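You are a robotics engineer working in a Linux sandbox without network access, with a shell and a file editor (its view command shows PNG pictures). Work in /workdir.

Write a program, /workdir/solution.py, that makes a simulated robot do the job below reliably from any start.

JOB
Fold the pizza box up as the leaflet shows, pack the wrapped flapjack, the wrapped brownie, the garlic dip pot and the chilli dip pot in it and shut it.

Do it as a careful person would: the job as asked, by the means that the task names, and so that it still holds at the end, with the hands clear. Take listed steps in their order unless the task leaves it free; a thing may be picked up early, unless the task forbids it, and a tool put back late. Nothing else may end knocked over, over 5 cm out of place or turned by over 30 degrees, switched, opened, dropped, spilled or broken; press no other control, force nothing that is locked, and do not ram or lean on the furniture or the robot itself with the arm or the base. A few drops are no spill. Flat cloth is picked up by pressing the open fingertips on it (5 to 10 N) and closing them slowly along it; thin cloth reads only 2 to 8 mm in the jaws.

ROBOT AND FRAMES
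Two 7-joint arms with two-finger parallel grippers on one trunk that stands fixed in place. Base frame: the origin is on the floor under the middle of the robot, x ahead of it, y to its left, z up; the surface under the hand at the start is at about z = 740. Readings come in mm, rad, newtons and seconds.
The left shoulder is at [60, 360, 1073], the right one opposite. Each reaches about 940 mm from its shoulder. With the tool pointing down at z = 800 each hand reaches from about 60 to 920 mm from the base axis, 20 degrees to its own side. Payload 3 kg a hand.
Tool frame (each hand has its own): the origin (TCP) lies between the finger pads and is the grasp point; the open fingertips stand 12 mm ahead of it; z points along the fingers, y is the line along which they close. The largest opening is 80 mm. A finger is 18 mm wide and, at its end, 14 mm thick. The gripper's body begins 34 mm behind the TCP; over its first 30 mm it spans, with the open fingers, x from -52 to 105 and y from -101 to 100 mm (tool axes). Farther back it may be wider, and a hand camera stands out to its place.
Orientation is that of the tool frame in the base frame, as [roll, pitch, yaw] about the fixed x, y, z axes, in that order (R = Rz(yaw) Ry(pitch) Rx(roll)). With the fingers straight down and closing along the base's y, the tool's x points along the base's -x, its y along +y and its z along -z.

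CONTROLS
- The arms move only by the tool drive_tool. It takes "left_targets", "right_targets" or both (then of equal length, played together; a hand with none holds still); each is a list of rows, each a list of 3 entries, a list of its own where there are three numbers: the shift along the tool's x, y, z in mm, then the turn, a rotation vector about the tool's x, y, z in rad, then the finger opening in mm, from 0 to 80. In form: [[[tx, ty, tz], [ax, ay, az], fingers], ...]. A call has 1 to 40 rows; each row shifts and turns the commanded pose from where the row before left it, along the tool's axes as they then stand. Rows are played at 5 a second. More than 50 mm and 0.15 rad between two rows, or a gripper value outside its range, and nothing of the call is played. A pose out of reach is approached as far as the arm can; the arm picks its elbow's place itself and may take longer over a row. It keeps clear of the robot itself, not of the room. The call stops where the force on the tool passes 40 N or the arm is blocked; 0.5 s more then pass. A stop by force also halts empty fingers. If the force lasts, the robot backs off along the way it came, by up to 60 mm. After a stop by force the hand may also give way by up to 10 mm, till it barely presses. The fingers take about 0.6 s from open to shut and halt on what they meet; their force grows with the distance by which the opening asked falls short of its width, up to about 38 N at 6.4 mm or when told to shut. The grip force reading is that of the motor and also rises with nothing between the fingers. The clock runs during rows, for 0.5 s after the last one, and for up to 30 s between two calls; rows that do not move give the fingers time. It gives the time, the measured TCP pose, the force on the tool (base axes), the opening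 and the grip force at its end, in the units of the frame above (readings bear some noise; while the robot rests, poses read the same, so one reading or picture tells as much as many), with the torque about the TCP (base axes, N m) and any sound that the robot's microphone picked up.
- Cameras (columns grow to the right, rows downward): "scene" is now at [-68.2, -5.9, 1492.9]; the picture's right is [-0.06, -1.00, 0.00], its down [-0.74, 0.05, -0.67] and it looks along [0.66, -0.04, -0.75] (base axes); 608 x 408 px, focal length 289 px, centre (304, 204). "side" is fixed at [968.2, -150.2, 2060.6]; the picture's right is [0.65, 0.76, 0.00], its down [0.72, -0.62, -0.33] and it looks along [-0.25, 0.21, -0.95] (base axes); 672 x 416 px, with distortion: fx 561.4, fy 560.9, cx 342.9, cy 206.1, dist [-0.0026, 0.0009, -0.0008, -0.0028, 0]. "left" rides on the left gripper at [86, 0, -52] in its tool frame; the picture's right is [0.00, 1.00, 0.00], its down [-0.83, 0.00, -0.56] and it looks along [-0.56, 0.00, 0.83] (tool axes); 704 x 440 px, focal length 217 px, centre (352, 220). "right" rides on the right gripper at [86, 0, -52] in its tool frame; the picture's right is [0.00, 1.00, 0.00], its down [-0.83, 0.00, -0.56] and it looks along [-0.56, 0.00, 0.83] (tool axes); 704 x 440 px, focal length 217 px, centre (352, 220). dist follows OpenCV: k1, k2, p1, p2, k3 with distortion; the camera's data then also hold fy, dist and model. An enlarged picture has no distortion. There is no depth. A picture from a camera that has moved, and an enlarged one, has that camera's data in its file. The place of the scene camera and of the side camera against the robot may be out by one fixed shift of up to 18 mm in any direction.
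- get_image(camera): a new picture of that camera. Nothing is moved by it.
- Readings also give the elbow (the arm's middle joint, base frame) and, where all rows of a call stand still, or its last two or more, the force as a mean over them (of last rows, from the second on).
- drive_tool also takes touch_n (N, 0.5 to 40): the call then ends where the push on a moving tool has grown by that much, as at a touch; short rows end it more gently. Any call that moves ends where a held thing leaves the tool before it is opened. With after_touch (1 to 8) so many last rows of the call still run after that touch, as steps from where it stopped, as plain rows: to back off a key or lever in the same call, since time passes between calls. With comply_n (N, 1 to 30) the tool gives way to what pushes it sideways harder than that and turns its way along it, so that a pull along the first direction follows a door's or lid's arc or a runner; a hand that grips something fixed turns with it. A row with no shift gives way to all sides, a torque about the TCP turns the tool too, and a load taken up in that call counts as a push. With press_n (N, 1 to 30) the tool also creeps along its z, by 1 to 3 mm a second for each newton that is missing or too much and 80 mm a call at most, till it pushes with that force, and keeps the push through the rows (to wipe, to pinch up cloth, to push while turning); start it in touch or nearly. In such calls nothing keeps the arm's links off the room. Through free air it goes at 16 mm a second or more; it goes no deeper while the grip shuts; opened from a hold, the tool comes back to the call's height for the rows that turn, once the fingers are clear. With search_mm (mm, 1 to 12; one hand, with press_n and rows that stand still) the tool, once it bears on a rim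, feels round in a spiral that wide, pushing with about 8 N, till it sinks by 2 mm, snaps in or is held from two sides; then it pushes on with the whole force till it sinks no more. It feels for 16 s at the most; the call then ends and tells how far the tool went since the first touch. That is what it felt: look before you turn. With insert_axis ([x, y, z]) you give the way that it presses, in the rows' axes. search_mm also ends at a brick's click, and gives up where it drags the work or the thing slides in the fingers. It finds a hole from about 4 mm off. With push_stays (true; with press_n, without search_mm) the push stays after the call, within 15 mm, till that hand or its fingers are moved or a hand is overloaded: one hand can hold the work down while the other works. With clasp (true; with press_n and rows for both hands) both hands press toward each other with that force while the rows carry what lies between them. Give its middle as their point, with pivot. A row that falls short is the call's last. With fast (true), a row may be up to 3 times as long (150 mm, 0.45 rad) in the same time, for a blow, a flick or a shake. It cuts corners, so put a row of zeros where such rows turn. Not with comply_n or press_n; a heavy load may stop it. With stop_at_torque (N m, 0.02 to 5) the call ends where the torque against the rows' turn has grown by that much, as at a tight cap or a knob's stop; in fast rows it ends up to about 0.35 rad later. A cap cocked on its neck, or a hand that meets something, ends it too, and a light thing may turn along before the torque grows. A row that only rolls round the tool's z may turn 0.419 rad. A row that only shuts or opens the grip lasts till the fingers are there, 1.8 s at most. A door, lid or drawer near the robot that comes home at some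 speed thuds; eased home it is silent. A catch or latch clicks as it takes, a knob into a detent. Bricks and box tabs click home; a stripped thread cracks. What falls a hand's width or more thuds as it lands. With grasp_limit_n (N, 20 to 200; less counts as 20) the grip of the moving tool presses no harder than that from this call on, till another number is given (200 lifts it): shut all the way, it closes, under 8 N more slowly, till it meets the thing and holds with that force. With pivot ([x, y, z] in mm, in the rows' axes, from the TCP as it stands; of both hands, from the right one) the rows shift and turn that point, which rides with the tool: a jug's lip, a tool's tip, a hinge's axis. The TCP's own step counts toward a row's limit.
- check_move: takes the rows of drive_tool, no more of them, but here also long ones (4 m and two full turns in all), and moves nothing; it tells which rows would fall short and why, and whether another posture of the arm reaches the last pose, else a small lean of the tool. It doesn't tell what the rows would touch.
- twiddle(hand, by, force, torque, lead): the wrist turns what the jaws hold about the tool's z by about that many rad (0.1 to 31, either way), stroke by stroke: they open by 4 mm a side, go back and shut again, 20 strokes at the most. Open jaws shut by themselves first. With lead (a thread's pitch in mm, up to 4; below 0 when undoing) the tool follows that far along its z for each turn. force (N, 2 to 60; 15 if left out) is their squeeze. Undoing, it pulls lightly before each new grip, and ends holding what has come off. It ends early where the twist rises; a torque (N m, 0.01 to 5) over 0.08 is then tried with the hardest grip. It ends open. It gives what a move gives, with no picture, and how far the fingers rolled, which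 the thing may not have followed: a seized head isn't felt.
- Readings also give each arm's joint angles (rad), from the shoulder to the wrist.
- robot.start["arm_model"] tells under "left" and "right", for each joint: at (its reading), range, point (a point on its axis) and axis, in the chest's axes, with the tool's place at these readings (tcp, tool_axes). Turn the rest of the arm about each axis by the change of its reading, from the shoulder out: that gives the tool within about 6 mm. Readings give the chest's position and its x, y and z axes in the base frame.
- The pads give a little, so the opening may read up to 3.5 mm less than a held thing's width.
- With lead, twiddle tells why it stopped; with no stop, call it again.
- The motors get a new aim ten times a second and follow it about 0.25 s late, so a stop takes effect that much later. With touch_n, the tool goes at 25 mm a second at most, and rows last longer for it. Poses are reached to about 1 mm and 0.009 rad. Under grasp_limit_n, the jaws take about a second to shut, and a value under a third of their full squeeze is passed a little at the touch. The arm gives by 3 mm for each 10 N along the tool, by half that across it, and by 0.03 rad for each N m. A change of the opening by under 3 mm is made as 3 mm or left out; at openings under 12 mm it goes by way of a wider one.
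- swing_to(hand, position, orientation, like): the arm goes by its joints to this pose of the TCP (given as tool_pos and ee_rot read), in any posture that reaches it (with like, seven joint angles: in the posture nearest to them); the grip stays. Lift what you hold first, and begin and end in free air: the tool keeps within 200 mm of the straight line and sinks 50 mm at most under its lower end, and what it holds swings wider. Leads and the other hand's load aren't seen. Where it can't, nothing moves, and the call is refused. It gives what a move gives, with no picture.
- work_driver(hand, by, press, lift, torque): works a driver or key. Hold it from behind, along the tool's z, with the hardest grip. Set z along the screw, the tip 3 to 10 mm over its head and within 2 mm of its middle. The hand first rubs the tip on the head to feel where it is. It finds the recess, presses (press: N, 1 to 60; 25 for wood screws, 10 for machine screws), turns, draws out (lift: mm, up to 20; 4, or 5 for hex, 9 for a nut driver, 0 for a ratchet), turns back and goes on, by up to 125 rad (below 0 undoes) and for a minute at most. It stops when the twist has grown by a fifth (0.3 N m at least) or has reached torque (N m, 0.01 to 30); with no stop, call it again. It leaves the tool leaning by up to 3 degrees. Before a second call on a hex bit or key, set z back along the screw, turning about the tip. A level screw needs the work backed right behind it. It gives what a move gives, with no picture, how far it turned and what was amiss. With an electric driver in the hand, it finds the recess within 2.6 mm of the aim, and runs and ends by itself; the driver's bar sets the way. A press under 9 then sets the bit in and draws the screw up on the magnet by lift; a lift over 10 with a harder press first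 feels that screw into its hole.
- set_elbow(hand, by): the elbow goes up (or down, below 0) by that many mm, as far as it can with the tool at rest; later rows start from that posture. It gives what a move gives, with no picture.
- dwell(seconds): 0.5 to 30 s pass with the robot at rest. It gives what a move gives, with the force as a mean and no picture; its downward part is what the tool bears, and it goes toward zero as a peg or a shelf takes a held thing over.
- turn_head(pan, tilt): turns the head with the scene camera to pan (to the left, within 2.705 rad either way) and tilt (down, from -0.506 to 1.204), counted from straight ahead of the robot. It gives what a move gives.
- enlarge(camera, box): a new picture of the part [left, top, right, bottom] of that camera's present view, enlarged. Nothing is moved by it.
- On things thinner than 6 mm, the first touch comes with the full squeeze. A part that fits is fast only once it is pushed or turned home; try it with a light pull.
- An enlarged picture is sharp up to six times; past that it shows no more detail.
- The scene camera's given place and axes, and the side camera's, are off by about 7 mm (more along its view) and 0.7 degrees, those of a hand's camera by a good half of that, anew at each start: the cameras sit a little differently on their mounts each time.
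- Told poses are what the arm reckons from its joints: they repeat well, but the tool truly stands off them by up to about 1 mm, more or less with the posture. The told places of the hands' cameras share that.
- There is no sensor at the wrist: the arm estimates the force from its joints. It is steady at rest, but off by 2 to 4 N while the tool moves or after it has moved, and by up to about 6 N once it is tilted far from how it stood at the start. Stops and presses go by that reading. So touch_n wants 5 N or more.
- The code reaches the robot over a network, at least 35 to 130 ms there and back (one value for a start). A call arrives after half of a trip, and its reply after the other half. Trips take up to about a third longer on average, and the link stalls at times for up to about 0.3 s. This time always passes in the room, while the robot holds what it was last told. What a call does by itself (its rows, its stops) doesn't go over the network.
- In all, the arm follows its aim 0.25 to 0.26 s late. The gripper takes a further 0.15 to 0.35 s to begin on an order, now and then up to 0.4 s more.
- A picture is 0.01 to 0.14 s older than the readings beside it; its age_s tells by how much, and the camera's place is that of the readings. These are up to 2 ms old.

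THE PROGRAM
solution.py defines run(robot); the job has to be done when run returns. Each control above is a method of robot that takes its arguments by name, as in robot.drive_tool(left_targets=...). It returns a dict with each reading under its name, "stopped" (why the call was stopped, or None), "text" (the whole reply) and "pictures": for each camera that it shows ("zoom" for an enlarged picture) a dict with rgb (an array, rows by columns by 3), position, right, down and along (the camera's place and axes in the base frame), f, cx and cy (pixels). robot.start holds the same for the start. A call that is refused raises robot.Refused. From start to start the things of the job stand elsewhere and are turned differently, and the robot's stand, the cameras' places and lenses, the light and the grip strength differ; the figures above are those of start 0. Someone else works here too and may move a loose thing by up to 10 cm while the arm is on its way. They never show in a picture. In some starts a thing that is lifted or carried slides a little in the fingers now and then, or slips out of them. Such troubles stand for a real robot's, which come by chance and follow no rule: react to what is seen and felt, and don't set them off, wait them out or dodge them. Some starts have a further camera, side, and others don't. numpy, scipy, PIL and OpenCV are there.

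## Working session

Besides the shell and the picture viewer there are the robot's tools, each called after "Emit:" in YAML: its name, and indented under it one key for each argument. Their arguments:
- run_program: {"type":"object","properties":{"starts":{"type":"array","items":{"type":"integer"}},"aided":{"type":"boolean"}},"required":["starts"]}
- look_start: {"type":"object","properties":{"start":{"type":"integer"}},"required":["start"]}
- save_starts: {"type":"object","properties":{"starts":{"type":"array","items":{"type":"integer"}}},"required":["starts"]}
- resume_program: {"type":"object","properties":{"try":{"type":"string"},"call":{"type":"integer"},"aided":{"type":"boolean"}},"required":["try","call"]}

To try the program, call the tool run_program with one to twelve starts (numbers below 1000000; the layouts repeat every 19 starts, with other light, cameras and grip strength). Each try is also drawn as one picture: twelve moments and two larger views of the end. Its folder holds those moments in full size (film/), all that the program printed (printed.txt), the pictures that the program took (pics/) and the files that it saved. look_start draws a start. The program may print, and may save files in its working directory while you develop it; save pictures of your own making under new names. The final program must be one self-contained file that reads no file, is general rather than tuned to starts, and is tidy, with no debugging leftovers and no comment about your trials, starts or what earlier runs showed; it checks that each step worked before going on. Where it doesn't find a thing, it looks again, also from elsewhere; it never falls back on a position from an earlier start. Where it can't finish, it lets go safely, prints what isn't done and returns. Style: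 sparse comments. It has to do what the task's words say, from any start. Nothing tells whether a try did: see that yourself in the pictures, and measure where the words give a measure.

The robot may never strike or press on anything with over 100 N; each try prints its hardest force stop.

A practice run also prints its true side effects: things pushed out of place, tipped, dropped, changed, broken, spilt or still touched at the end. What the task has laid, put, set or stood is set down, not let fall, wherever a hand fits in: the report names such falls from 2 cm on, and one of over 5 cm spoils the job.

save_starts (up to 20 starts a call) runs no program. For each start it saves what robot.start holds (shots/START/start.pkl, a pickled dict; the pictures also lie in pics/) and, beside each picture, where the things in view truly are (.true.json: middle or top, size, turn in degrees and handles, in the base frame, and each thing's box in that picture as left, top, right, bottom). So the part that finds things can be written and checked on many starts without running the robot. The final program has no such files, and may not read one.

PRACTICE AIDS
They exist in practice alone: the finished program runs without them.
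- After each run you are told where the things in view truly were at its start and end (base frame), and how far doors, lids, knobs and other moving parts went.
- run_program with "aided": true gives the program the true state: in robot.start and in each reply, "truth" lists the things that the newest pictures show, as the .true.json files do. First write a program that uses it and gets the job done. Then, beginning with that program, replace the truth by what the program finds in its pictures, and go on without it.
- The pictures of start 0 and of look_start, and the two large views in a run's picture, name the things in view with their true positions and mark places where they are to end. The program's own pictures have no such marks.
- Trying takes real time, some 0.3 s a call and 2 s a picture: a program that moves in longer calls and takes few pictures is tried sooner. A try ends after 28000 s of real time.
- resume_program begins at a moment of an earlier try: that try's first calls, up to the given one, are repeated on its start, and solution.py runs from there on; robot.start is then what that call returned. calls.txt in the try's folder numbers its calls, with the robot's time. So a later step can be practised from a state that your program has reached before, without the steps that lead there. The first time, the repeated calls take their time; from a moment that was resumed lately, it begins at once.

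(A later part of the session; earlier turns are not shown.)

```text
truly, parts that move: pizza box back wall turns from 90 (shut) to 0 (open) degrees: 0 at the start, -2.3 to 9.1 on the way, 0 at the end; pizza box right back ear turns from 90 (shut) to 0 (open) degrees: 0 at the start, -72.4 to 154.5 on the way, 88.7 at the end; pizza box left back ear turns from 90 (shut) to 0 (open) degrees: 0 at the start, -69 to 157.7 on the way, 90.6 at the end; pizza box lid turns from 90 (shut) to 0 (open) degrees: 0 at the start, 0 to 0.1 on the way, -0 at the end; pizza box right side turns from 90 (shut) to 0 (open) degrees: 0 at the start, 0 to 158.5 on the way, 90 at the end; pizza box left side turns from 90 (shut) to 0 (open) degrees: 0 at the start, 0 to 157.6 on the way, 90.1 at the end; pizza box right lid wing turns from 90 (shut) to 0 (open) degrees: 0 at the start, 0 to 1.4 on the way, 1.3 at the end; pizza box left lid wing turns from 90 (shut) to 0 (open) degrees: 0 at the start, 0 to 1.4 on the way, 1.3 at the end
front wall rolled over: injected
front wall rolled over: injected

start 169: the program ran to its end; ended at 514 s after 316 calls; force stops 0; side effects: none; picture: runs/105_start169/film.png
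truly, at the start (base frame, mm): pizza box middle [631.0, 217.0, 741.0], turned 125.0 degrees; wrapped flapjack middle [607.0, -171.0, 761.0], turned -108.0 degrees; pizza box inside top [630.0, 216.0, 743.0], turned 125.0 degrees; wrapped brownie middle [680.0, -195.0, 763.0], turned -108.0 degrees; garlic dip pot middle [544.0, -105.0, 765.0], turned -108.0 degrees; chilli dip pot middle [517.0, -185.0, 765.0], turned -108.0 degrees; pizza box back wall middle [536.0, 150.0, 741.0], turned to 0.0 degrees (shut 90.0, open 0.0); pizza box right side middle [567.0, 308.0, 741.0], turned to 0.0 degrees (shut 90.0, open 0.0); pizza box right back ear middle [473.0, 241.0, 741.0], turned to 0.0 degrees (shut 90.0, open 0.0); pizza box left side middle [695.0, 126.0, 741.0], turned to 0.0 degrees (shut 90.0, open 0.0); pizza box left back ear middle [601.0, 60.0, 741.0], turned to 0.0 degrees (shut 90.0, open 0.0); pizza box front wall middle [726.0, 284.0, 741.0], turned to -0.0 degrees (shut 90.0, open 0.0); pizza box wall top middle [745.0, 297.0, 741.0], turned to 0.0 degrees (shut 90.0, open 0.0); pizza box right front ear middle [664.0, 375.0, 741.0], turned to 0.0 degrees (shut 90.0, open 0.0); pizza box lid middle [446.0, 86.0, 741.0], turned to 0.0 degrees (shut 90.0, open 0.0); pizza box inner wall middle [764.0, 310.0, 741.0], turned to 0.0 degrees (shut 90.0, open 0.0)
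truly, at the end (base frame, mm): pizza box middle [567.0, 229.0, 742.0], turned -6.0 degrees; wrapped flapjack middle [607.0, -171.0, 761.0], turned -108.0 degrees; pizza box inside top [568.0, 230.0, 743.0], turned -6.0 degrees; wrapped brownie middle [680.0, -195.0, 763.0], turned -108.0 degrees; garlic dip pot middle [544.0, -105.0, 765.0], turned -108.0 degrees; chilli dip pot middle [517.0, -185.0, 765.0], turned -108.0 degrees; pizza box inner wall middle [556.0, 126.0, 788.0], turned to 55.0 degrees (shut 90.0, open 0.0); pizza box wall top middle [554.0, 109.0, 776.0], turned to 43.6 degrees (shut 90.0, open 0.0); pizza box left back ear middle [510.0, 329.0, 760.0], turned to 89.2 degrees (shut 90.0, open 0.0); pizza box front wall middle [555.0, 121.0, 757.0], turned to 52.2 degrees (shut 90.0, open 0.0); pizza box right front ear middle [623.0, 128.0, 760.0], turned to 88.5 degrees (shut 90.0, open 0.0); pizza box right back ear middle [646.0, 314.0, 760.0], turned to 89.1 degrees (shut 90.0, open 0.0); pizza box left front ear middle [491.0, 143.0, 760.0], turned to 88.9 degrees (shut 90.0, open 0.0); pizza box back wall middle [580.0, 344.0, 742.0], turned to -0.0 degrees (shut 90.0, open 0.0); pizza box left side middle [477.0, 239.0, 761.0], turned to 92.2 degrees (shut 90.0, open 0.0); pizza box lid middle [592.0, 455.0, 741.0], turned to 0.0 degrees (shut 90.0, open 0.0)
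truly, parts that move: pizza box back wall turns from 90 (shut) to 0 (open) degrees: 0 at the start, -6.9 to 9.3 on the way, -0 at the end; pizza box right side turns from 90 (shut) to 0 (open) degrees: 0 at the start, 0 to 157.4 on the way, 92.2 at the end; pizza box right back ear turns from 90 (shut) to 0 (open) degrees: 0 at the start, -68.6 to 155 on the way, 89.1 at the end; pizza box left side turns from 90 (shut) to 0 (open) degrees: 0 at the start, 0 to 157.8 on the way, 92.2 at the end; pizza box left back ear turns from 90 (shut) to 0 (open) degrees: 0 at the start, -69.9 to 154.8 on the way, 89.2 at the end; pizza box front wall turns from 90 (shut) to 0 (open) degrees: -0 at the start, -0 to 90.9 on the way, 52.2 at the end; pizza box wall top turns from 90 (shut) to 0 (open) degrees: 0 at the start, 0 to 98.3 on the way, 43.6 at the end; pizza box right front ear turns from 90 (shut) to 0 (open) degrees: 0 at the start, -68.5 to 154.2 on the way, 88.5 at the end
front wall rolled over: injected
front wall rolled over: injected
front wall rolled over: the wall jams
Not done: front wall rolled over, back wall up, right wing in, left wing in, flap in, wrapped flapjack packed,

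start 174: the program ran to its end; ended at 474 s after 293 calls; force stops 0; side effects: none; picture: runs/105_start174/film.png
truly, at the start (base frame, mm): pizza box middle [633.0, 116.0, 741.0], turned 46.0 degrees; wrapped flapjack middle [555.0, -258.0, 761.0], turned -150.0 degrees; pizza box inside top [632.0, 117.0, 743.0], turned 46.0 degrees; wrapped brownie middle [594.0, -324.0, 763.0], turned -150.0 degrees; garlic dip pot middle [551.0, -167.0, 765.0], turned -150.0 degrees; chilli dip pot middle [478.0, -209.0, 765.0], turned -150.0 degrees; pizza box back wall middle [550.0, 197.0, 741.0], turned to 0.0 degrees (shut 90.0, open 0.0); pizza box right side middle [711.0, 196.0, 741.0], turned to 0.0 degrees (shut 90.0, open 0.0); pizza box right back ear middle [628.0, 276.0, 741.0], turned to 0.0 degrees (shut 90.0, open 0.0); pizza box left side middle [556.0, 36.0, 741.0], turned to 0.0 degrees (shut 90.0, open 0.0); pizza box front wall middle [717.0, 35.0, 741.0], turned to -0.0 degrees (shut 90.0, open 0.0); pizza box left back ear middle [473.0, 117.0, 741.0], turned to 0.0 degrees (shut 90.0, open 0.0); pizza box wall top middle [733.0, 19.0, 741.0], turned to 0.0 degrees (shut 90.0, open 0.0); pizza box right front ear middle [795.0, 114.0, 741.0], turned to 0.0 degrees (shut 90.0, open 0.0); small flame crown middle [565.0, -460.0, 757.0], turned -90.0 degrees; pizza box inner wall middle [750.0, 4.0, 741.0], turned to 0.0 degrees (shut 90.0, open 0.0)
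truly, at the end (base frame, mm): pizza box middle [554.0, 141.0, 742.0], turned -12.0 degrees; wrapped flapjack middle [555.0, -258.0, 761.0], turned -150.0 degrees; pizza box inside top [554.0, 142.0, 743.0], turned -12.0 degrees; wrapped brownie middle [594.0, -324.0, 763.0], turned -150.0 degrees; garlic dip pot middle [551.0, -167.0, 765.0], turned -150.0 degrees; chilli dip pot middle [478.0, -209.0, 765.0], turned -150.0 degrees; pizza box wall top middle [535.0, 49.0, 781.0], turned to 80.3 degrees (shut 90.0, open 0.0); pizza box left back ear middle [505.0, 247.0, 761.0], turned to 88.1 degrees (shut 90.0, open 0.0); pizza box front wall middle [534.0, 46.0, 761.0], turned to 89.3 degrees (shut 90.0, open 0.0); pizza box inner wall middle [536.0, 53.0, 763.0], turned to 98.5 degrees (shut 90.0, open 0.0); pizza box right front ear middle [601.0, 36.0, 761.0], turned to 89.5 degrees (shut 90.0, open 0.0); pizza box back wall middle [578.0, 255.0, 742.0], turned to -0.0 degrees (shut 90.0, open 0.0); pizza box right back ear middle [641.0, 218.0, 761.0], turned to 90.9 degrees (shut 90.0, open 0.0); pizza box left front ear middle [469.0, 63.0, 761.0], turned to 89.5 degrees (shut 90.0, open 0.0); pizza box lid middle [600.0, 363.0, 741.0], turned to 0.0 degrees (shut 90.0, open 0.0); pizza box left side middle [464.0, 159.0, 761.0], turned to 89.9 degrees (shut 90.0, open 0.0)
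truly, parts that move: pizza box back wall turns from 90 (shut) to 0 (open) degrees: 0 at the start, -2.4 to 9.1 on the way, -0 at the end; pizza box right side turns from 90 (shut) to 0 (open) degrees: 0 at the start, 0 to 158.4 on the way, 90 at the end; pizza box right back ear turns from 90 (shut) to 0 (open) degrees: 0 at the start, -71.8 to 157.3 on the way, 90.9 at the end; pizza box left side turns from 90 (shut) to 0 (open) degrees: 0 at the start, 0 to 156.5 on the way, 89.9 at the end; pizza box front wall turns from 90 (shut) to 0 (open) degrees: -0 at the start, -0 to 91.5 on the way, 89.3 at the end; pizza box left back ear turns from 90 (shut) to 0 (open) degrees: 0 at the start, -65.4 to 153.5 on the way, 88.1 at the end; pizza box wall top turns from 90 (shut) to 0 (open) degrees: 0 at the start, 0 to 98 on the way, 80.3 at the end; pizza box right front ear turns from 90 (shut) to 0 (open) degrees: 0 at the start, -68.5 to 155.7 on the way, 89.5 at the end
front wall rolled over: injected
front wall rolled over: injected

start 175: the program ran to its end; ended at 455 s after 288 calls; force stops 0; side effects: none; picture: runs/105_start175/film.png
truly, at the start (base frame, mm): pizza box middle [596.0, 150.0, 741.0], turned -9.0 degrees; wrapped flapjack middle [497.0, -172.0, 761.0], turned -126.0 degrees; pizza box inside top [596.0, 152.0, 743.0], turned -9.0 degrees; wrapped brownie middle [560.0, -217.0, 763.0], turned -126.0 degrees; garlic dip pot middle [456.0, -91.0, 765.0], turned -126.0 degrees; chilli dip pot middle [407.0, -159.0, 765.0], turned -126.0 degrees; pizza box back wall middle [614.0, 265.0, 741.0], turned to -0.0 degrees (shut 90.0, open 0.0); pizza box right side middle [705.0, 133.0, 741.0], turned to 0.0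 degrees (shut 90.0, open 0.0); pizza box right back ear middle [723.0, 247.0, 741.0], turned to 0.0 degrees (shut 90.0, open 0.0); pizza box left side middle [486.0, 168.0, 741.0], turned to 0.0 degrees (shut 90.0, open 0.0); burner cap middle [595.0, -360.0, 748.0], turned -90.0 degrees; pizza box left back ear middle [504.0, 282.0, 741.0], turned to 0.0 degrees (shut 90.0, open 0.0); small flame crown middle [515.0, -360.0, 757.0], turned -90.0 degrees; pizza box front wall middle [577.0, 36.0, 741.0], turned to -0.0 degrees (shut 90.0, open 0.0); pizza box lid middle [632.0, 375.0, 741.0], turned to 0.0 degrees (shut 90.0, open 0.0); green board middle [497.0, -172.0, 745.0], turned -126.0 degrees
truly, at the end (base frame, mm): pizza box middle [549.0, 230.0, 742.0], turned -9.0 degrees; wrapped flapjack middle [497.0, -172.0, 761.0], turned -126.0 degrees; pizza box inside top [549.0, 232.0, 743.0], turned -9.0 degrees; wrapped brownie middle [560.0, -217.0, 763.0], turned -126.0 degrees; garlic dip pot middle [456.0, -91.0, 765.0], turned -126.0 degrees; chilli dip pot middle [407.0, -159.0, 765.0], turned -126.0 degrees; pizza box wall top middle [533.0, 138.0, 781.0], turned to 80.2 degrees (shut 90.0, open 0.0); pizza box inner wall middle [534.0, 141.0, 763.0], turned to 98.6 degrees (shut 90.0, open 0.0); pizza box front wall middle [533.0, 134.0, 761.0], turned to 89.3 degrees (shut 90.0, open 0.0); pizza box right front ear middle [600.0, 127.0, 761.0], turned to 89.5 degrees (shut 90.0, open 0.0); pizza box left back ear middle [496.0, 333.0, 761.0], turned to 89.0 degrees (shut 90.0, open 0.0); pizza box left front ear middle [467.0, 149.0, 761.0], turned to 89.5 degrees (shut 90.0, open 0.0); pizza box right back ear middle [632.0, 311.0, 761.0], turned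 to 87.7 degrees (shut 90.0, open 0.0); pizza box back wall middle [568.0, 345.0, 742.0], turned to 0.3 degrees (shut 90.0, open 0.0); pizza box lid middle [586.0, 454.0, 742.0], turned to -0.4 degrees (shut 90.0, open 0.0); pizza box right side middle [639.0, 215.0, 761.0], turned to 89.9 degrees (shut 90.0, open 0.0)
truly, parts that move: pizza box back wall turns from 90 (shut) to 0 (open) degrees: -0 at the start, -3.2 to 9 on the way, 0.3 at the end; pizza box right side turns from 90 (shut) to 0 (open) degrees: 0 at the start, 0 to 158.4 on the way, 89.9 at the end; pizza box right back ear turns from 90 (shut) to 0 (open) degrees: 0 at the start, -71.9 to 153.7 on the way, 87.7 at the end; pizza box left side turns from 90 (shut) to 0 (open) degrees: 0 at the start, 0 to 153.9 on the way, 89.8 at the end; pizza box left back ear turns from 90 (shut) to 0 (open) degrees: 0 at the start, -56.8 to 154.9 on the way, 89 at the end; pizza box front wall turns from 90 (shut) to 0 (open) degrees: -0 at the start, -0 to 91.7 on the way, 89.3 at the end; pizza box lid turns from 90 (shut) to 0 (open) degrees: 0 at the start, -1.9 to 0.1 on the way, -0.4 at the end; pizza box left front ear turns from 90 (shut) to 0 (open) degrees: 0 at the start, -56.8 to 156.8 on the way, 89.5 at the end
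front wall rolled over: injected
front wall rolled over: injected

start 176: the program ran to its end; ended at 455 s after 279 calls; force stops 0; side effects: none; picture: runs/105_start176/film.png
truly, at the start (base frame, mm): pizza box middle [626.0, 213.0, 741.0], turned 34.0 degrees; wrapped flapjack middle [630.0, -80.0, 761.0], turned -95.0 degrees; pizza box inside top [625.0, 215.0, 743.0], turned 34.0 degrees; wrapped brownie middle [706.0, -86.0, 763.0], turned -95.0 degrees; garlic dip pot middle [552.0, -31.0, 765.0], turned -95.0 degrees; chilli dip pot middle [546.0, -115.0, 765.0], turned -95.0 degrees; small flame crown middle [565.0, -360.0, 757.0], turned -90.0 degrees; burner cap middle [645.0, -360.0, 748.0], turned -90.0 degrees; green board middle [629.0, -79.0, 745.0], turned -95.0 degrees; burner head middle [600.0, -470.0, 765.0], turned -90.0 degrees; drip dish middle [425.0, -435.0, 749.0], turned -90.0 degrees; pizza box back wall middle [561.0, 310.0, 741.0], turned to 0.0 degrees (shut 90.0, open 0.0); pizza box right back ear middle [654.0, 371.0, 741.0], turned to 0.0 degrees (shut 90.0, open 0.0); pizza box lid middle [499.0, 402.0, 741.0], turned to 0.0 degrees (shut 90.0, open 0.0); pizza box right lid wing middle [583.0, 461.0, 741.0], turned to 0.0 degrees (shut 90.0, open 0.0); pizza box right side middle [718.0, 275.0, 741.0], turned to 0.0 degrees (shut 90.0, open 0.0)
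truly, at the end (base frame, mm): pizza box middle [539.0, 227.0, 742.0], turned -12.0 degrees; wrapped flapjack middle [630.0, -80.0, 761.0], turned -95.0 degrees; pizza box inside top [540.0, 229.0, 743.0], turned -12.0 degrees; wrapped brownie middle [706.0, -86.0, 763.0], turned -95.0 degrees; garlic dip pot middle [552.0, -31.0, 765.0], turned -95.0 degrees; chilli dip pot middle [546.0, -115.0, 765.0], turned -95.0 degrees; pizza box wall top middle [520.0, 136.0, 781.0], turned to 78.9 degrees (shut 90.0, open 0.0); pizza box inner wall middle [521.0, 139.0, 763.0], turned to 99.8 degrees (shut 90.0, open 0.0); pizza box front wall middle [519.0, 132.0, 761.0], turned to 89.4 degrees (shut 90.0, open 0.0); pizza box right front ear middle [586.0, 122.0, 761.0], turned to 89.5 degrees (shut 90.0, open 0.0); pizza box left back ear middle [491.0, 333.0, 761.0], turned to 90.4 degrees (shut 90.0, open 0.0); pizza box left front ear middle [454.0, 150.0, 761.0], turned to 89.5 degrees (shut 90.0, open 0.0); pizza box back wall middle [563.0, 341.0, 742.0], turned to -0.1 degrees (shut 90.0, open 0.0); pizza box right back ear middle [626.0, 304.0, 761.0], turned to 90.7 degrees (shut 90.0, open 0.0); pizza box lid middle [586.0, 450.0, 741.0], turned to 0.1 degrees (shut 90.0, open 0.0); pizza box right side middle [629.0, 208.0, 761.0], turned to 90.0 degrees (shut 90.0, open 0.0)
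truly, parts that move: pizza box back wall turns from 90 (shut) to 0 (open) degrees: 0 at the start, -2.3 to 9 on the way, -0.1 at the end; pizza box right back ear turns from 90 (shut) to 0 (open) degrees: 0 at the start, -72.4 to 157.8 on the way, 90.7 at the end; pizza box lid turns from 90 (shut) to 0 (open) degrees: 0 at the start, 0 to 0.1 on the way, 0.1 at the end; pizza box right lid wing turns from 90 (shut) to 0 (open) degrees: 0 at the start, 0 to 1.4 on the way, 1.3 at the end; pizza box right side turns from 90 (shut) to 0 (open) degrees: 0 at the start, 0 to 158.5 on the way, 90 at the end; pizza box left back ear turns from 90 (shut) to 0 (open) degrees: 0 at the start, -71.6 to 157.2 on the way, 90.4 at the end; pizza box left lid wing turns from 90 (shut) to 0 (open) degrees: 0 at the start, 0 to 1.4 on the way, 1.3 at the end; pizza box left front ear turns from 90 (shut) to 0 (open) degrees: 0 at the start, -67.5 to 158.4 on the way, 89.5 at the end
front wall rolled over: injected
front wall rolled over: injected

start 177: the program ran to its end; ended at 503 s after 307 calls; force stops 1, the hardest at 40 N; side effects: none; picture: runs/105_start177/film.png
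truly, at the start (base frame, mm): pizza box middle [646.0, 158.0, 741.0], turned 83.0 degrees; wrapped flapjack middle [652.0, -120.0, 761.0], turned 83.0 degrees; pizza box inside top [645.0, 158.0, 743.0], turned 83.0 degrees; wrapped brownie middle [576.0, -111.0, 763.0], turned 83.0 degrees; garlic dip pot middle [727.0, -172.0, 765.0], turned 83.0 degrees; chilli dip pot middle [738.0, -89.0, 765.0], turned 83.0 degrees; green board middle [653.0, -121.0, 745.0], turned 83.0 degrees; pizza box right side middle [660.0, 268.0, 741.0], turned to 0.0 degrees (shut 90.0, open 0.0); pizza box back wall middle [531.0, 172.0, 741.0], turned to 0.0 degrees (shut 90.0, open 0.0); small flame crown middle [565.0, -410.0, 757.0], turned -90.0 degrees; pizza box front wall middle [762.0, 143.0, 741.0], turned to -0.0 degrees (shut 90.0, open 0.0); pizza box left back ear middle [518.0, 62.0, 741.0], turned to 0.0 degrees (shut 90.0, open 0.0); pizza box right back ear middle [545.0, 282.0, 741.0], turned to 0.0 degrees (shut 90.0, open 0.0); pizza box right front ear middle [776.0, 253.0, 741.0], turned to 0.0 degrees (shut 90.0, open 0.0); pizza box left side middle [633.0, 47.0, 741.0], turned to 0.0 degrees (shut 90.0, open 0.0); pizza box wall top middle [785.0, 141.0, 741.0], turned to 0.0 degrees (shut 90.0, open 0.0)
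truly, at the end (base frame, mm): pizza box middle [547.0, 198.0, 742.0], turned -11.0 degrees; wrapped flapjack middle [652.0, -120.0, 761.0], turned 83.0 degrees; pizza box inside top [547.0, 200.0, 743.0], turned -11.0 degrees; wrapped brownie middle [576.0, -111.0, 763.0], turned 83.0 degrees; garlic dip pot middle [727.0, -172.0, 765.0], turned 83.0 degrees; chilli dip pot middle [738.0, -89.0, 765.0], turned 83.0 degrees; pizza box wall top middle [530.0, 106.0, 781.0], turned to 79.9 degrees (shut 90.0, open 0.0); pizza box front wall middle [529.0, 103.0, 761.0], turned to 89.3 degrees (shut 90.0, open 0.0); pizza box left back ear middle [496.0, 302.0, 761.0], turned to 90.1 degrees (shut 90.0, open 0.0); pizza box inner wall middle [530.0, 110.0, 763.0], turned to 98.9 degrees (shut 90.0, open 0.0); pizza box right front ear middle [596.0, 94.0, 761.0], turned to 89.5 degrees (shut 90.0, open 0.0); pizza box back wall middle [568.0, 312.0, 742.0], turned to -0.0 degrees (shut 90.0, open 0.0); pizza box right back ear middle [632.0, 278.0, 761.0], turned to 88.3 degrees (shut 90.0, open 0.0); pizza box left front ear middle [463.0, 119.0, 761.0], turned to 89.5 degrees (shut 90.0, open 0.0); pizza box lid middle [588.0, 422.0, 741.0], turned to 0.0 degrees (shut 90.0, open 0.0); pizza box left side middle [457.0, 215.0, 761.0], turned to 89.9 degrees (shut 90.0, open 0.0)
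truly, parts that move: pizza box right side turns from 90 (shut) to 0 (open) degrees: 0 at the start, 0 to 158.2 on the way, 90.2 at the end; pizza box back wall turns from 90 (shut) to 0 (open) degrees: 0 at the start, -2.4 to 9.1 on the way, -0 at the end; pizza box front wall turns from 90 (shut) to 0 (open) degrees: -0 at the start, -0 to 91.4 on the way, 89.3 at the end; pizza box left back ear turns from 90 (shut) to 0 (open) degrees: 0 at the start, -70.1 to 157.2 on the way, 90.1 at the end; pizza box right back ear turns from 90 (shut) to 0 (open) degrees: 0 at the start, -71.4 to 153.6 on the way, 88.3 at the end; pizza box right front ear turns from 90 (shut) to 0 (open) degrees: 0 at the start, -68.3 to 156.4 on the way, 89.5 at the end; pizza box left side turns from 90 (shut) to 0 (open) degrees: 0 at the start, 0 to 157.9 on the way, 89.9 at the end; pizza box wall top turns from 90 (shut) to 0 (open) degrees: 0 at the start, 0 to 98.4 on the way, 79.9 at the end
front wall up: stopped in row 9 (left hand): the force on the tool passed its limit at 40 N (the readings are 
front wall rolled over: injected
front wall rolled over: injected

start 178: the program ran to its end; ended at 492 s after 309 calls; force stops 0; side effects: none; picture: runs/105_start178/film.png
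truly, at the start (base frame, mm): pizza box middle [605.0, 203.0, 741.0], turned 90.0 degrees; wrapped flapjack middle [553.0, -177.0, 761.0], turned -30.0 degrees; pizza box inside top [603.0, 203.0, 743.0], turned 90.0 degrees; wrapped brownie middle [591.0, -110.0, 763.0], turned -30.0 degrees; garlic dip pot middle [476.0, -226.0, 765.0], turned -30.0 degrees; chilli dip pot middle [549.0, -268.0, 765.0], turned -30.0 degrees; green board middle [552.0, -178.0, 745.0], turned -30.0 degrees; pizza box right side middle [604.0, 314.0, 741.0], turned to 0.0 degrees (shut 90.0, open 0.0); pizza box right back ear middle [489.0, 313.0, 741.0], turned to 0.0 degrees (shut 90.0, open 0.0); pizza box back wall middle [488.0, 202.0, 741.0], turned to 0.0 degrees (shut 90.0, open 0.0); burner cap middle [595.0, -410.0, 748.0], turned -90.0 degrees; pizza box right front ear middle [722.0, 314.0, 741.0], turned to 0.0 degrees (shut 90.0, open 0.0); pizza box front wall middle [721.0, 203.0, 741.0], turned to -0.0 degrees (shut 90.0, open 0.0); small flame crown middle [515.0, -410.0, 757.0], turned -90.0 degrees; pizza box wall top middle [744.0, 203.0, 741.0], turned to 0.0 degrees (shut 90.0, open 0.0); red tea towel middle [889.0, -202.0, 769.0], its own corners [[859.0, -214.0, 745.0], [868.0, -331.0, 748.0], [845.0, -168.0, 785.0], [840.0, -38.0, 763.0]], 19% lying open
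truly, at the end (base frame, mm): pizza box middle [548.0, 182.0, 742.0], turned -12.0 degrees; wrapped flapjack middle [553.0, -177.0, 761.0], turned -30.0 degrees; pizza box inside top [548.0, 183.0, 743.0], turned -12.0 degrees; wrapped brownie middle [591.0, -110.0, 763.0], turned -30.0 degrees; garlic dip pot middle [476.0, -226.0, 765.0], turned -30.0 degrees; chilli dip pot middle [549.0, -268.0, 765.0], turned -30.0 degrees; pizza box wall top middle [528.0, 90.0, 781.0], turned to 79.4 degrees (shut 90.0, open 0.0); pizza box inner wall middle [528.0, 94.0, 763.0], turned to 99.3 degrees (shut 90.0, open 0.0); pizza box front wall middle [527.0, 87.0, 761.0], turned to 89.3 degrees (shut 90.0, open 0.0); pizza box left back ear middle [500.0, 288.0, 760.0], turned to 89.6 degrees (shut 90.0, open 0.0); pizza box right front ear middle [593.0, 76.0, 761.0], turned to 89.5 degrees (shut 90.0, open 0.0); pizza box back wall middle [572.0, 295.0, 742.0], turned to -0.0 degrees (shut 90.0, open 0.0); pizza box right back ear middle [635.0, 258.0, 761.0], turned to 89.7 degrees (shut 90.0, open 0.0); pizza box left front ear middle [462.0, 105.0, 760.0], turned to 89.5 degrees (shut 90.0, open 0.0); pizza box lid middle [596.0, 404.0, 741.0], turned to 0.0 degrees (shut 90.0, open 0.0); pizza box left side middle [459.0, 201.0, 761.0], turned to 91.3 degrees (shut 90.0, open 0.0)
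truly, parts that move: pizza box right side turns from 90 (shut) to 0 (open) degrees: 0 at the start, 0 to 158.1 on the way, 90.2 at the end; pizza box right back ear turns from 90 (shut) to 0 (open) degrees: 0 at the start, -71.1 to 156.3 on the way, 89.7 at the end; pizza box back wall turns from 90 (shut) to 0 (open) degrees: 0 at the start, -2.3 to 9.2 on the way, -0 at the end; pizza box right front ear turns from 90 (shut) to 0 (open) degrees: 0 at the start, -68 to 154.9 on the way, 89.5 at the end; pizza box front wall turns from 90 (shut) to 0 (open) degrees: -0 at the start, -0 to 91.1 on the way, 89.3 at the end; pizza box wall top turns from 90 (shut) to 0 (open) degrees: 0 at the start, 0 to 98.2 on the way, 79.4 at the end; pizza box left back ear turns from 90 (shut) to 0 (open) degrees: 0 at the start, -68.6 to 156.2 on the way, 89.6 at the end; pizza box right lid wing turns from 90 (shut) to 0 (open) degrees: 0 at the start, 0 to 1.4 on the way, 1.3 at the end
front wall rolled over: injected
front wall rolled over: injected

start 179: the program ran to its end; ended at 434 s after 273 calls; force stops 0; side effects: none; picture: runs/105_start179/film.png
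truly, at the start (base frame, mm): pizza box middle [590.0, 200.0, 741.0], turned 71.0 degrees; wrapped flapjack middle [526.0, -119.0, 761.0], turned 99.0 degrees; pizza box inside top [588.0, 201.0, 743.0], turned 71.0 degrees; wrapped brownie middle [450.0, -131.0, 763.0], turned 99.0 degrees; garlic dip pot middle [613.0, -147.0, 765.0], turned 99.0 degrees; chilli dip pot middle [599.0, -64.0, 765.0], turned 99.0 degrees; pizza box right side middle [627.0, 305.0, 741.0], turned to 0.0 degrees (shut 90.0, open 0.0); pizza box back wall middle [480.0, 239.0, 741.0], turned to 0.0 degrees (shut 90.0, open 0.0); pizza box right back ear middle [517.0, 343.0, 741.0], turned to 0.0 degrees (shut 90.0, open 0.0); pizza box left side middle [553.0, 95.0, 741.0], turned to 0.0 degrees (shut 90.0, open 0.0); burner cap middle [595.0, -360.0, 748.0], turned -90.0 degrees; pizza box front wall middle [700.0, 162.0, 741.0], turned to -0.0 degrees (shut 90.0, open 0.0); small flame crown middle [515.0, -360.0, 757.0], turned -90.0 degrees; green board middle [527.0, -119.0, 745.0], turned 99.0 degrees; pizza box left back ear middle [444.0, 134.0, 741.0], turned to 0.0 degrees (shut 90.0, open 0.0); pizza box right front ear middle [737.0, 266.0, 741.0], turned to 0.0 degrees (shut 90.0, open 0.0)
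truly, at the end (base frame, mm): pizza box middle [548.0, 238.0, 742.0], turned -12.0 degrees; wrapped flapjack middle [526.0, -119.0, 761.0], turned 99.0 degrees; pizza box inside top [548.0, 240.0, 743.0], turned -12.0 degrees; wrapped brownie middle [450.0, -131.0, 763.0], turned 99.0 degrees; garlic dip pot middle [613.0, -147.0, 765.0], turned 99.0 degrees; chilli dip pot middle [599.0, -64.0, 765.0], turned 99.0 degrees; pizza box wall top middle [529.0, 147.0, 781.0], turned to 79.0 degrees (shut 90.0, open 0.0); pizza box inner wall middle [530.0, 150.0, 763.0], turned to 99.7 degrees (shut 90.0, open 0.0); pizza box front wall middle [528.0, 144.0, 761.0], turned to 89.4 degrees (shut 90.0, open 0.0); pizza box right front ear middle [595.0, 133.0, 761.0], turned to 89.5 degrees (shut 90.0, open 0.0); pizza box left back ear middle [499.0, 343.0, 760.0], turned to 90.1 degrees (shut 90.0, open 0.0); pizza box back wall middle [571.0, 352.0, 742.0], turned to -0.0 degrees (shut 90.0, open 0.0); pizza box left front ear middle [464.0, 160.0, 760.0], turned to 89.5 degrees (shut 90.0, open 0.0); pizza box right back ear middle [634.0, 316.0, 761.0], turned to 89.9 degrees (shut 90.0, open 0.0); pizza box lid middle [593.0, 461.0, 741.0], turned to 0.0 degrees (shut 90.0, open 0.0); pizza box left side middle [459.0, 257.0, 761.0], turned to 92.0 degrees (shut 90.0, open 0.0)
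truly, parts that move: pizza box right side turns from 90 (shut) to 0 (open) degrees: 0 at the start, 0 to 158.5 on the way, 90.3 at the end; pizza box back wall turns from 90 (shut) to 0 (open) degrees: 0 at the start, -2.3 to 9 on the way, -0 at the end; pizza box right back ear turns from 90 (shut) to 0 (open) degrees: 0 at the start, -72.1 to 156.7 on the way, 89.9 at the end; pizza box left side turns from 90 (shut) to 0 (open) degrees: 0 at the start, 0 to 157.9 on the way, 92 at the end; pizza box front wall turns from 90 (shut) to 0 (open) degrees: -0 at the start, -0 to 91.5 on the way, 89.4 at the end; pizza box left back ear turns from 90 (shut) to 0 (open) degrees: 0 at the start, -70.2 to 156.4 on the way, 90.1 at the end; pizza box right front ear turns from 90 (shut) to 0 (open) degrees: 0 at the start, -68.1 to 159.2 on the way, 89.5 at the end; pizza box lid turns from 90 (shut) to 0 (open) degrees: 0 at the start, 0 to 0.1 on the way, 0 at the end
front wall rolled over: injected
front wall rolled over: injected
```

```bash
cd /workdir; ./S 105 'inject|== roll|PRINT|#### back wall|Trace' | grep -v "Top 0/" | cut -c1-130
```

```text
--- runs/105_start162
## inject [9, 6]
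PRINT front wall rolled over: injected
 == roll Fw 66/89.6 Top 63/70.2 In 48/107.7
PRINT front wall rolled over: stopped in row 2 (left hand): the force on the tool passed its limit at 40 N (the readings are from 
 == roll Fw 52/51.6 Top 56/53.2 In 56/59.6
PRINT front wall rolled over: injected
 == roll Fw 50/51.5 Top 34/19.3 In 49/62.6
PRINT front wall rolled over: the wall jams
 == roll Fw 51/51.5 Top 31/22.9 In 51/62.6
PRINT Not done: front wall rolled over, back wall up, right wing in, left wing in, flap in, wrapped flapjack packed, wrapped brown
--- runs/105_start165
## inject [9, 8]
PRINT front wall rolled over: injected
 == roll Fw 49/52.0 Top 38/55.0 In 55/35.8
PRINT front wall rolled over: injected
 == roll Fw 50/52.0 Top 53/55.1 In 44/41.8
PRINT front wall rolled over: stopped in row 3 (right hand): the held thing left the tool; the commanded pose is now the measured 
 == roll Fw 49/49.9 Top 47/46.0 In 55/57.8
PRINT front wall rolled over: the wall jams
 == roll Fw 50/52.0 Top 34/30.4 In 52/57.7
PRINT Not done: front wall rolled over, back wall up, right wing in, left wing in, flap in, wrapped flapjack packed, wrapped brown
--- runs/105_start166
## inject [3, 8]
PRINT front wall rolled over: injected
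 == roll Fw 48/50.3 Top 65/43.0 In 50/7.5
PRINT front wall rolled over: injected
 == roll Fw 51/52.2 Top 49/56.6 In 48/37.8
 == roll Fw 85/89.3 Top 63/79.9 In 96/98.8
#### back wall up @278 t=445.6
--- runs/105_start169
## inject [7, 8]
PRINT front wall rolled over: injected
 == roll Fw 48/51.9 Top 36/57.0 In 54/27.0
PRINT front wall rolled over: injected
 == roll Fw 48/52.2 Top 38/57.1 In 58/36.2
 == roll Fw 47/49.8 Top 54/51.8 In 49/51.0
PRINT front wall rolled over: the wall jams
 == roll Fw 50/52.2 Top 50/43.6 In 49/55.0
PRINT Not done: front wall rolled over, back wall up, right wing in, left wing in, flap in, wrapped flapjack packed, wrapped brown
--- runs/105_start174
## inject [4, 8]
PRINT front wall rolled over: injected
 == roll Fw 49/50.7 Top 66/41.1 In 50/17.6
PRINT front wall rolled over: injected
 == roll Fw 50/52.1 Top 51/56.1 In 45/32.6
 == roll Fw 85/89.3 Top 65/80.3 In 96/98.5
#### back wall up @293 t=473.2
--- runs/105_start175
## inject [5, 8]
PRINT front wall rolled over: injected
 == roll Fw 48/51.6 Top 36/41.6 In 35/28.2
PRINT front wall rolled over: injected
 == roll Fw 48/52.0 Top 37/50.1 In 54/40.6
 == roll Fw 85/89.3 Top 66/80.2 In 97/98.6
#### back wall up @288 t=455.0
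--- runs/105_start176
## inject [9, 8]
PRINT front wall rolled over: injected
 == roll Fw 67/89.6 Top 60/70.2 In 47/107.8
PRINT front wall rolled over: injected
 == roll Fw 50/51.5 Top 59/55.4 In 54/63.3
 == roll Fw 85/89.4 Top 66/78.9 In 97/99.8
#### back wall up @279 t=454.8
--- runs/105_start177
## inject [4, 4]
PRINT front wall up: stopped in row 9 (left hand): the force on the tool passed its limit at 40 N (the readings are from after the
PRINT front wall rolled over: injected
 == roll Fw 49/51.6 Top 61/50.4 In 46/6.9
PRINT front wall rolled over: injected
 == roll Fw 49/52.1 Top 34/56.8 In 36/8.0
 == roll Fw 86/89.3 Top 66/79.9 In 97/98.9
#### back wall up @307 t=502.1
--- runs/105_start178
## inject [9, 3]
PRINT front wall rolled over: injected
 == roll Fw 49/51.7 Top 39/57.0 In 54/32.3
PRINT front wall rolled over: injected
 == roll Fw 50/51.9 Top 46/57.0 In 49/32.2
 == roll Fw 84/89.3 Top 62/79.4 In 96/99.3
#### back wall up @309 t=491.6
--- runs/105_start179
## inject [9, 3]
PRINT front wall rolled over: injected
 == roll Fw 67/89.6 Top 61/70.2 In 47/107.8
PRINT front wall rolled over: injected
 == roll Fw 50/51.9 Top 61/55.9 In 54/62.0
 == roll Fw 85/89.4 Top 66/79.0 In 97/99.7
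#### back wall up @273 t=433.3
```

```bash
cd /workdir && ls && cat build && wc -l src/* && diff <(cat keep_098.py) <(cat solution.py) | head -150
```

```text
F2
L
L2
R
S
build
dev.py
e1.py
e10.py
e11.py
e12.py
e13.py
e2.py
e3.py
e4.py
e5.py
e6.py
e7.py
e8.py
e9.py
ed.py
fake.py
fake2.py
feas.py
geom.py
gl.py
head.py
jc.py
keep_051.py
keep_074.py
keep_083.py
keep_086.py
keep_087.py
keep_096.py
keep_098.py
kin.py
lay.py
lay2.py
lay3.py
lib0.py
lib1.py
mk.sh
mm.py
mont.py
ops1.py
ops2.py
ops3.py
ops4.py
ops5.py
ov.py
over.py
pics
probe.py
rect.py
rect2.py
rectify.py
runs
shots
solution.py
src
st2.py
start0
stat.py
summ.py
t1.py
t10.py
t2.py
t3.py
t4.py
t5.py
t6.py
t7.py
t8.py
t9.py
thumb.py
tm.py
topmap.py
v
vv.py
x1.py
x2.py
x3.py
x4.py
x5.py
x6.py
x7.py
y1.py
y2.py
y3.py
y4.py
y5.py
y6.py
y7.py
zz.py
#!/usr/bin/env python3
"""./build            final
   ./build dev [until=STEP] [from=RUN:STEP]"""
import sys,glob,pickle,zlib,base64
s=''.join(open(f).read() for f in sorted(glob.glob('/workdir/src/[a-f]_*.py')))
if 'dev' in sys.argv:
    o=dict(a.split('=',1) for a in sys.argv[1:] if '=' in a); R=None
    if 'from' in o:
        run,step=o['from'].split(':'); d=sorted(glob.glob(f'/workdir/runs/{run}') or glob.glob(f'/workdir/runs/{run}*'))[0]
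        S=pickle.loads(zlib.decompress(open(d+'/states.pkl','rb').read())); k=[k for k in S if k.startswith(step)][0]
        R=base64.b64encode(zlib.compress(pickle.dumps((k,*S[k])))).decode(); print('resume',d[14:],'call',S[k][0],k)
    s+=open('/workdir/over.py').read()+f"UNTIL={o.get('until')!r}\nRESUME={R!r}\n"
    if 'extra' in o: s+=open(o['extra']).read()
compile(s,'solution.py','exec'); open('/workdir/solution.py','w').write(s)
  238 src/a_base.py
   71 src/b_model.py
  261 src/c_sight.py
  136 src/d_plan.py
  234 src/e_bench.py
  502 src/f_job.py
 1442 total
1090,1092d1089
<         def back(angle, gap=0):
<             return pad(39 * cos(angle) + 1.4 + gap, 39 * sin(angle) - 6, 80, 18, -1)
< 
1094,1097c1091,1096
<             out, lean = -6.8 - 32.5 * cos(angle) - 1.4 * sin(angle), np.interp(angle, (0, 65), (12, 0))
<             z = 40.5 - 32.5 * sin(angle) + 1.4 * cos(angle) - np.interp(angle, (55, 75), (3, 0))
<             return pad(out, z, (2.5 - out + 3 * (angle < 20)) / cos(lean), lean)
<         self.hold_base(back(start, 12) if curled else edge(start, 12))
---
>             """A wall that has been curled before springs less, so the outer finger has to keep it upright."""
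>             radius, gap, lean = (29, 1.5, 0) if curled else (32.5, 2.5 + 3 * (angle < 20), max(0, 12 - angle * 12 / 65))
>             out = -6.8 - radius * cos(angle) - 1.4 * sin(angle)
>             z = 40.5 - radius * sin(angle) + 1.4 * cos(angle) - np.interp(angle, (55, 75), (3, 0))
>             return pad(out, z, (gap - out) / cos(lean), lean)
>         self.hold_base(pad(44, 46, 62, 20) if curled else edge(start, 12))
1099c1098
<             arms.go({'right': [*map(back, np.linspace(start, 92, 4)), pad(1, 34, 46, 18, -1)] + STILL}, step=7)
---
>             arms.go({'right': [pad(-28, 46, opening, 20) for opening in range(62, 31, -6)] + STILL}, step=7)
1110a1110,1111
>                 with suppress(Trouble):  # the box may jerk as it is released
>                     arms.go({'left': arms.up('left', 60)})
1441a1443,1588
> 
> 
> # ---------------- development overlay ----------------
> import sys, pickle, base64, zlib, traceback, time
> np.set_printoptions(precision=1, suppress=True, linewidth=250)
> _LOG = open('log.txt', 'w')
> _print = print
> def log(*a):
>     _LOG.write(' '.join(str(x) for x in a) + '\n'); _LOG.flush()
> def print(*a):
>     log('PRINT', *a); _print(*[str(x)[:110] for x in a])
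> SH = {'left side': 'Ls', 'right side': 'Rs', 'left front ear': 'Lfe', 'right front ear': 'Rfe', 'left back ear': 'Lbe', 'right back ear': 'Rbe', 'front wall': 'Fw', 'wall top': 'Top', 'inner wall': 'In', 'back wall': 'Bw', 'lid': 'Lid', 'left lid wing': 'Lw', 'right lid wing': 'Rw', 'lid flap': 'Fl'}
> KEY = {('side', -1): 'Ls', ('side', 1): 'Rs', ('front ear', -1): 'Lfe', ('front ear', 1): 'Rfe', ('back ear', -1): 'Lbe', ('back ear', 1): 'Rbe', 'front': 'Fw', 'top': 'Top', 'inner': 'In', 'back': 'Bw', 'lid': 'Lid', ('wing', -1): 'Lw', ('wing', 1): 'Rw', 'flap': 'Fl'}
> class Spy:
>     def __init__(s, robot):
>         s.r, s.start, s.Refused, s.n, s.job, s.true, s.last, s.t = robot, robot.start, robot.Refused, 0, None, {}, {}, 0
>         s.note(robot.start); s.changes()
>     def note(s, r):
>         s.t = r.get('t', s.t)
>         for t in r.get('truth') or []:
>             k = SH.get(t['name'][10:])
>             if k: s.true[k] = t['now']
>             elif t['name'] == 'pizza box': s.true['box'] = vec(*t['centre'], t['yaw'], t['tilt'])
>             elif 't-shirt' in t['name']: s.true['tee'] = vec(*t['centre'])
>             elif t['name'] in FOOD or t['name'] == 'green board': s.true[t['name']] = vec(*t['centre'], t['yaw'], t.get('tilt', 0))
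>     def changes(s):
>         o = []
>         for k, v in s.true.items():
>             if np.abs(v - s.last.get(k, 0)).max() > 1.5:
>                 s.last[k] = v; o.append(f"{k.replace('wrapped ', '').replace(' dip pot', '')}={v if np.isscalar(v) else v.astype(int)}")
>         return ' '.join(o)
>     def where(s):
>         f, o = sys._getframe(2), []
>         while f:
>             if f.f_globals is globals() and f.f_code.co_name not in ('go', 'run', 'carry_out', 'w', '<listcomp>', '<dictcomp>', '_run'): o.append(f'{f.f_code.co_name}:{f.f_lineno}')
>             f = f.f_back
>         return '<'.join(o[:2])
>     def __getattr__(s, name):
>         def call(**kw):
>             s.n += 1
>             try: r = getattr(s.r, name)(**kw)
>             except s.Refused as e:
>                 log(f'[{s.n}] REFUSED', name, s.where(), e); raise
>             s.note(r)
>             if name in ('drive_tool', 'dwell', 'swing_to'):
>                 B, o = s.job.box, []
>                 for h in HANDS:
>                     F = vec(*r.get(h + '_mean force', r[h + '_ft_force'])) @ B.axes
>                     if h + '_targets' in kw or kw.get('hand') == h:
>                         R = Rotation.from_euler('xyz', r[h + '_ee_rot']).as_matrix()
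>                         o.append(f"{h[0]}{B.local(r[h + '_tool_pos'] + R @ TIP).round().astype(int)}F{F.round().astype(int)}o{r[h + '_opening']:.0f}" + (f"g{r[h + '_finger_force']:.0f}" if r[h + '_finger_force'] > 3 else ''))
>                     elif norm(F) > 7: o.append(f'({h[0]}F{F.round().astype(int)})')
>                 if name == 'swing_to': o.append(str(np.round(r[kw['hand'] + '_joint angles'], 1)))
>                 extra = [l for l in r['text'].split('\n') if l and not l.startswith(('t:', 'left_', 'right_', 'chest', 'head', 'left joints', 'right joints', 'stops so far'))]
>                 log(f"[{s.n} {s.t:.0f}] {s.where()}", *o, ('STOP ' + r['stopped'][:100]) if r['stopped'] else '', extra or '', s.changes())
>             return r
>         return call
> def _err(j):
>     t = j.robot.true.get('box')
>     return '' if t is None else f'err {np.r_[(j.box.origin - t[:3])[:2], wrap(j.box.yaw - t[3])]}'
> def _wrap(cls, name, after):
>     f = getattr(cls, name)
>     def w(j, *a, **k):
>         try: r = f(j, *a, **k)
>         except Exception as e:
>             log(f'  ## {name} raised {type(e).__name__} {e}'); raise
>         after(j, r, *a); return r
>     setattr(cls, name, w)
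> AG = []
> _agreement = agreement
> def agreement(views, box):
>     AG.append(round(float(_agreement(views, box)), 2)); return AG[-1]
> def _ag():
>     o = list(AG); AG.clear(); return o
> _wrap(Bench, 'calibrate', lambda j, r: log('  == calibrate', j.box.place, _err(j), _ag(), j.errors))
> _covered = covered
> def covered(views, box):
>     c = _covered(views, box); log('  == covered', len(c), *((box.local(c).min(0), box.local(c).max(0)) if len(c) else ())); return c
> _wrap(Bench, 'survey', lambda j, r, *c: log(f'  == survey @{j.robot.n}', j.box.place, _err(j), _ag(), *[f"{KEY[k]} {j.angle(k):.0f}/{j.robot.true.get(KEY[k])}" for k in c], j.robot.changes()))
> _wrap(Bench, 'glance', lambda j, r, *c: log(f'  == glance @{j.robot.n}', _err(j), _ag(), j.robot.changes()))
> def _food(j, r, name, *a):
>     t = j.robot.true.get(name)
>     log(f'  == food @{j.robot.n}', name, None if r is None else np.r_[r.origin, r.yaw], '' if t is None or r is None else f'err {np.r_[(r.origin - t[:3])[:2], wrap(r.yaw - t[3], 180)]}', SC)
>     SC.clear()
> SC = []
> _match = match_food
> def match_food(*a):
>     r = _match(*a); SC.append(round(float(r[1]), 2)); return r
> _wrap(Bench, 'find_food', _food); _wrap(Bench, 'see_food', _food)
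> _wrap(Table, 'better_place', lambda t, r, needs, box: r is not None and log('  == move to', r, 'margin', t.margin(needs, box.place[None]), '->', t.margin(needs, r[None]), 'edge', t.edge))
> VIEWS = {}
> def _view(j, v, camera, *a):
>     r = {k: x for k, x in j.arms.reading.items() if k.startswith(HANDS)}
>     VIEWS[j.robot.n] = dict(camera=camera, reading=r, place=j.box.place, fold=j.box.fold, true=dict(j.robot.true), errors=dict(j.errors), white=v.white, where=j.robot.where(), food={k: f.place for k, f in j.food.items()})
>     open('views.pkl', 'wb').write(pickle.dumps(VIEWS))
> _wrap(Bench, 'view', _view)
> _carry = Job.carry_out
> def _dump(j):
>     d = {k: v for k, v in j.__dict__.items() if k not in ('robot', 'arms', 'scene', 'box', 'table', 'food', 'start')}
>     return dict(d=d, box=(j.box.place, j.box.fold), food={k: (v.origin, v.axes) for k, v in j.food.items()}, table=dict(j.table.__dict__))
> def carry_out(j, name, *a):
>     if name in SKIP: return True
>     log(f'#### {name} @{j.robot.n} t={j.robot.t}')
>     STATES[name] = (j.robot.n, _dump(j)); open('states.pkl', 'wb').write(zlib.compress(pickle.dumps(STATES)))
>     if name == UNTIL: raise SystemExit
>     return _carry(j, name, *a)
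> Job.carry_out = carry_out
> STATES, SKIP = {}, []
> _init = Job.__init__
> def __init__(j, robot):
>     _init(j, robot); robot.job = j
>     if RESUME:
>         name, n, st = pickle.loads(zlib.decompress(base64.b64decode(RESUME)))
>         robot.n = n; j.__dict__.update(st['d']); j.box = Box(*st['box']); j.table.__dict__.update(st['table'])
>         j.food = {k: Frame(*v) for k, v in st['food'].items()}
>         names = [s[0] for s in j.steps()]; SKIP.extend(names[:names.index(name)])
>         j.start = lambda: setattr(j, 'scene', j.view('scene'))
> Job.__init__ = __init__
> _run = run
> def run(robot):
>     t0 = time.process_time(); spy = Spy(robot)
>     try: _run(spy)
>     except SystemExit: pass
>     except Exception: log(traceback.format_exc()); _print('EXC', traceback.format_exc()[-300:])
>     log('END', spy.t, 'cpu', round(time.process_time() - t0), {k: v for k, v in spy.true.items()})
> UNTIL='back wall up'
```

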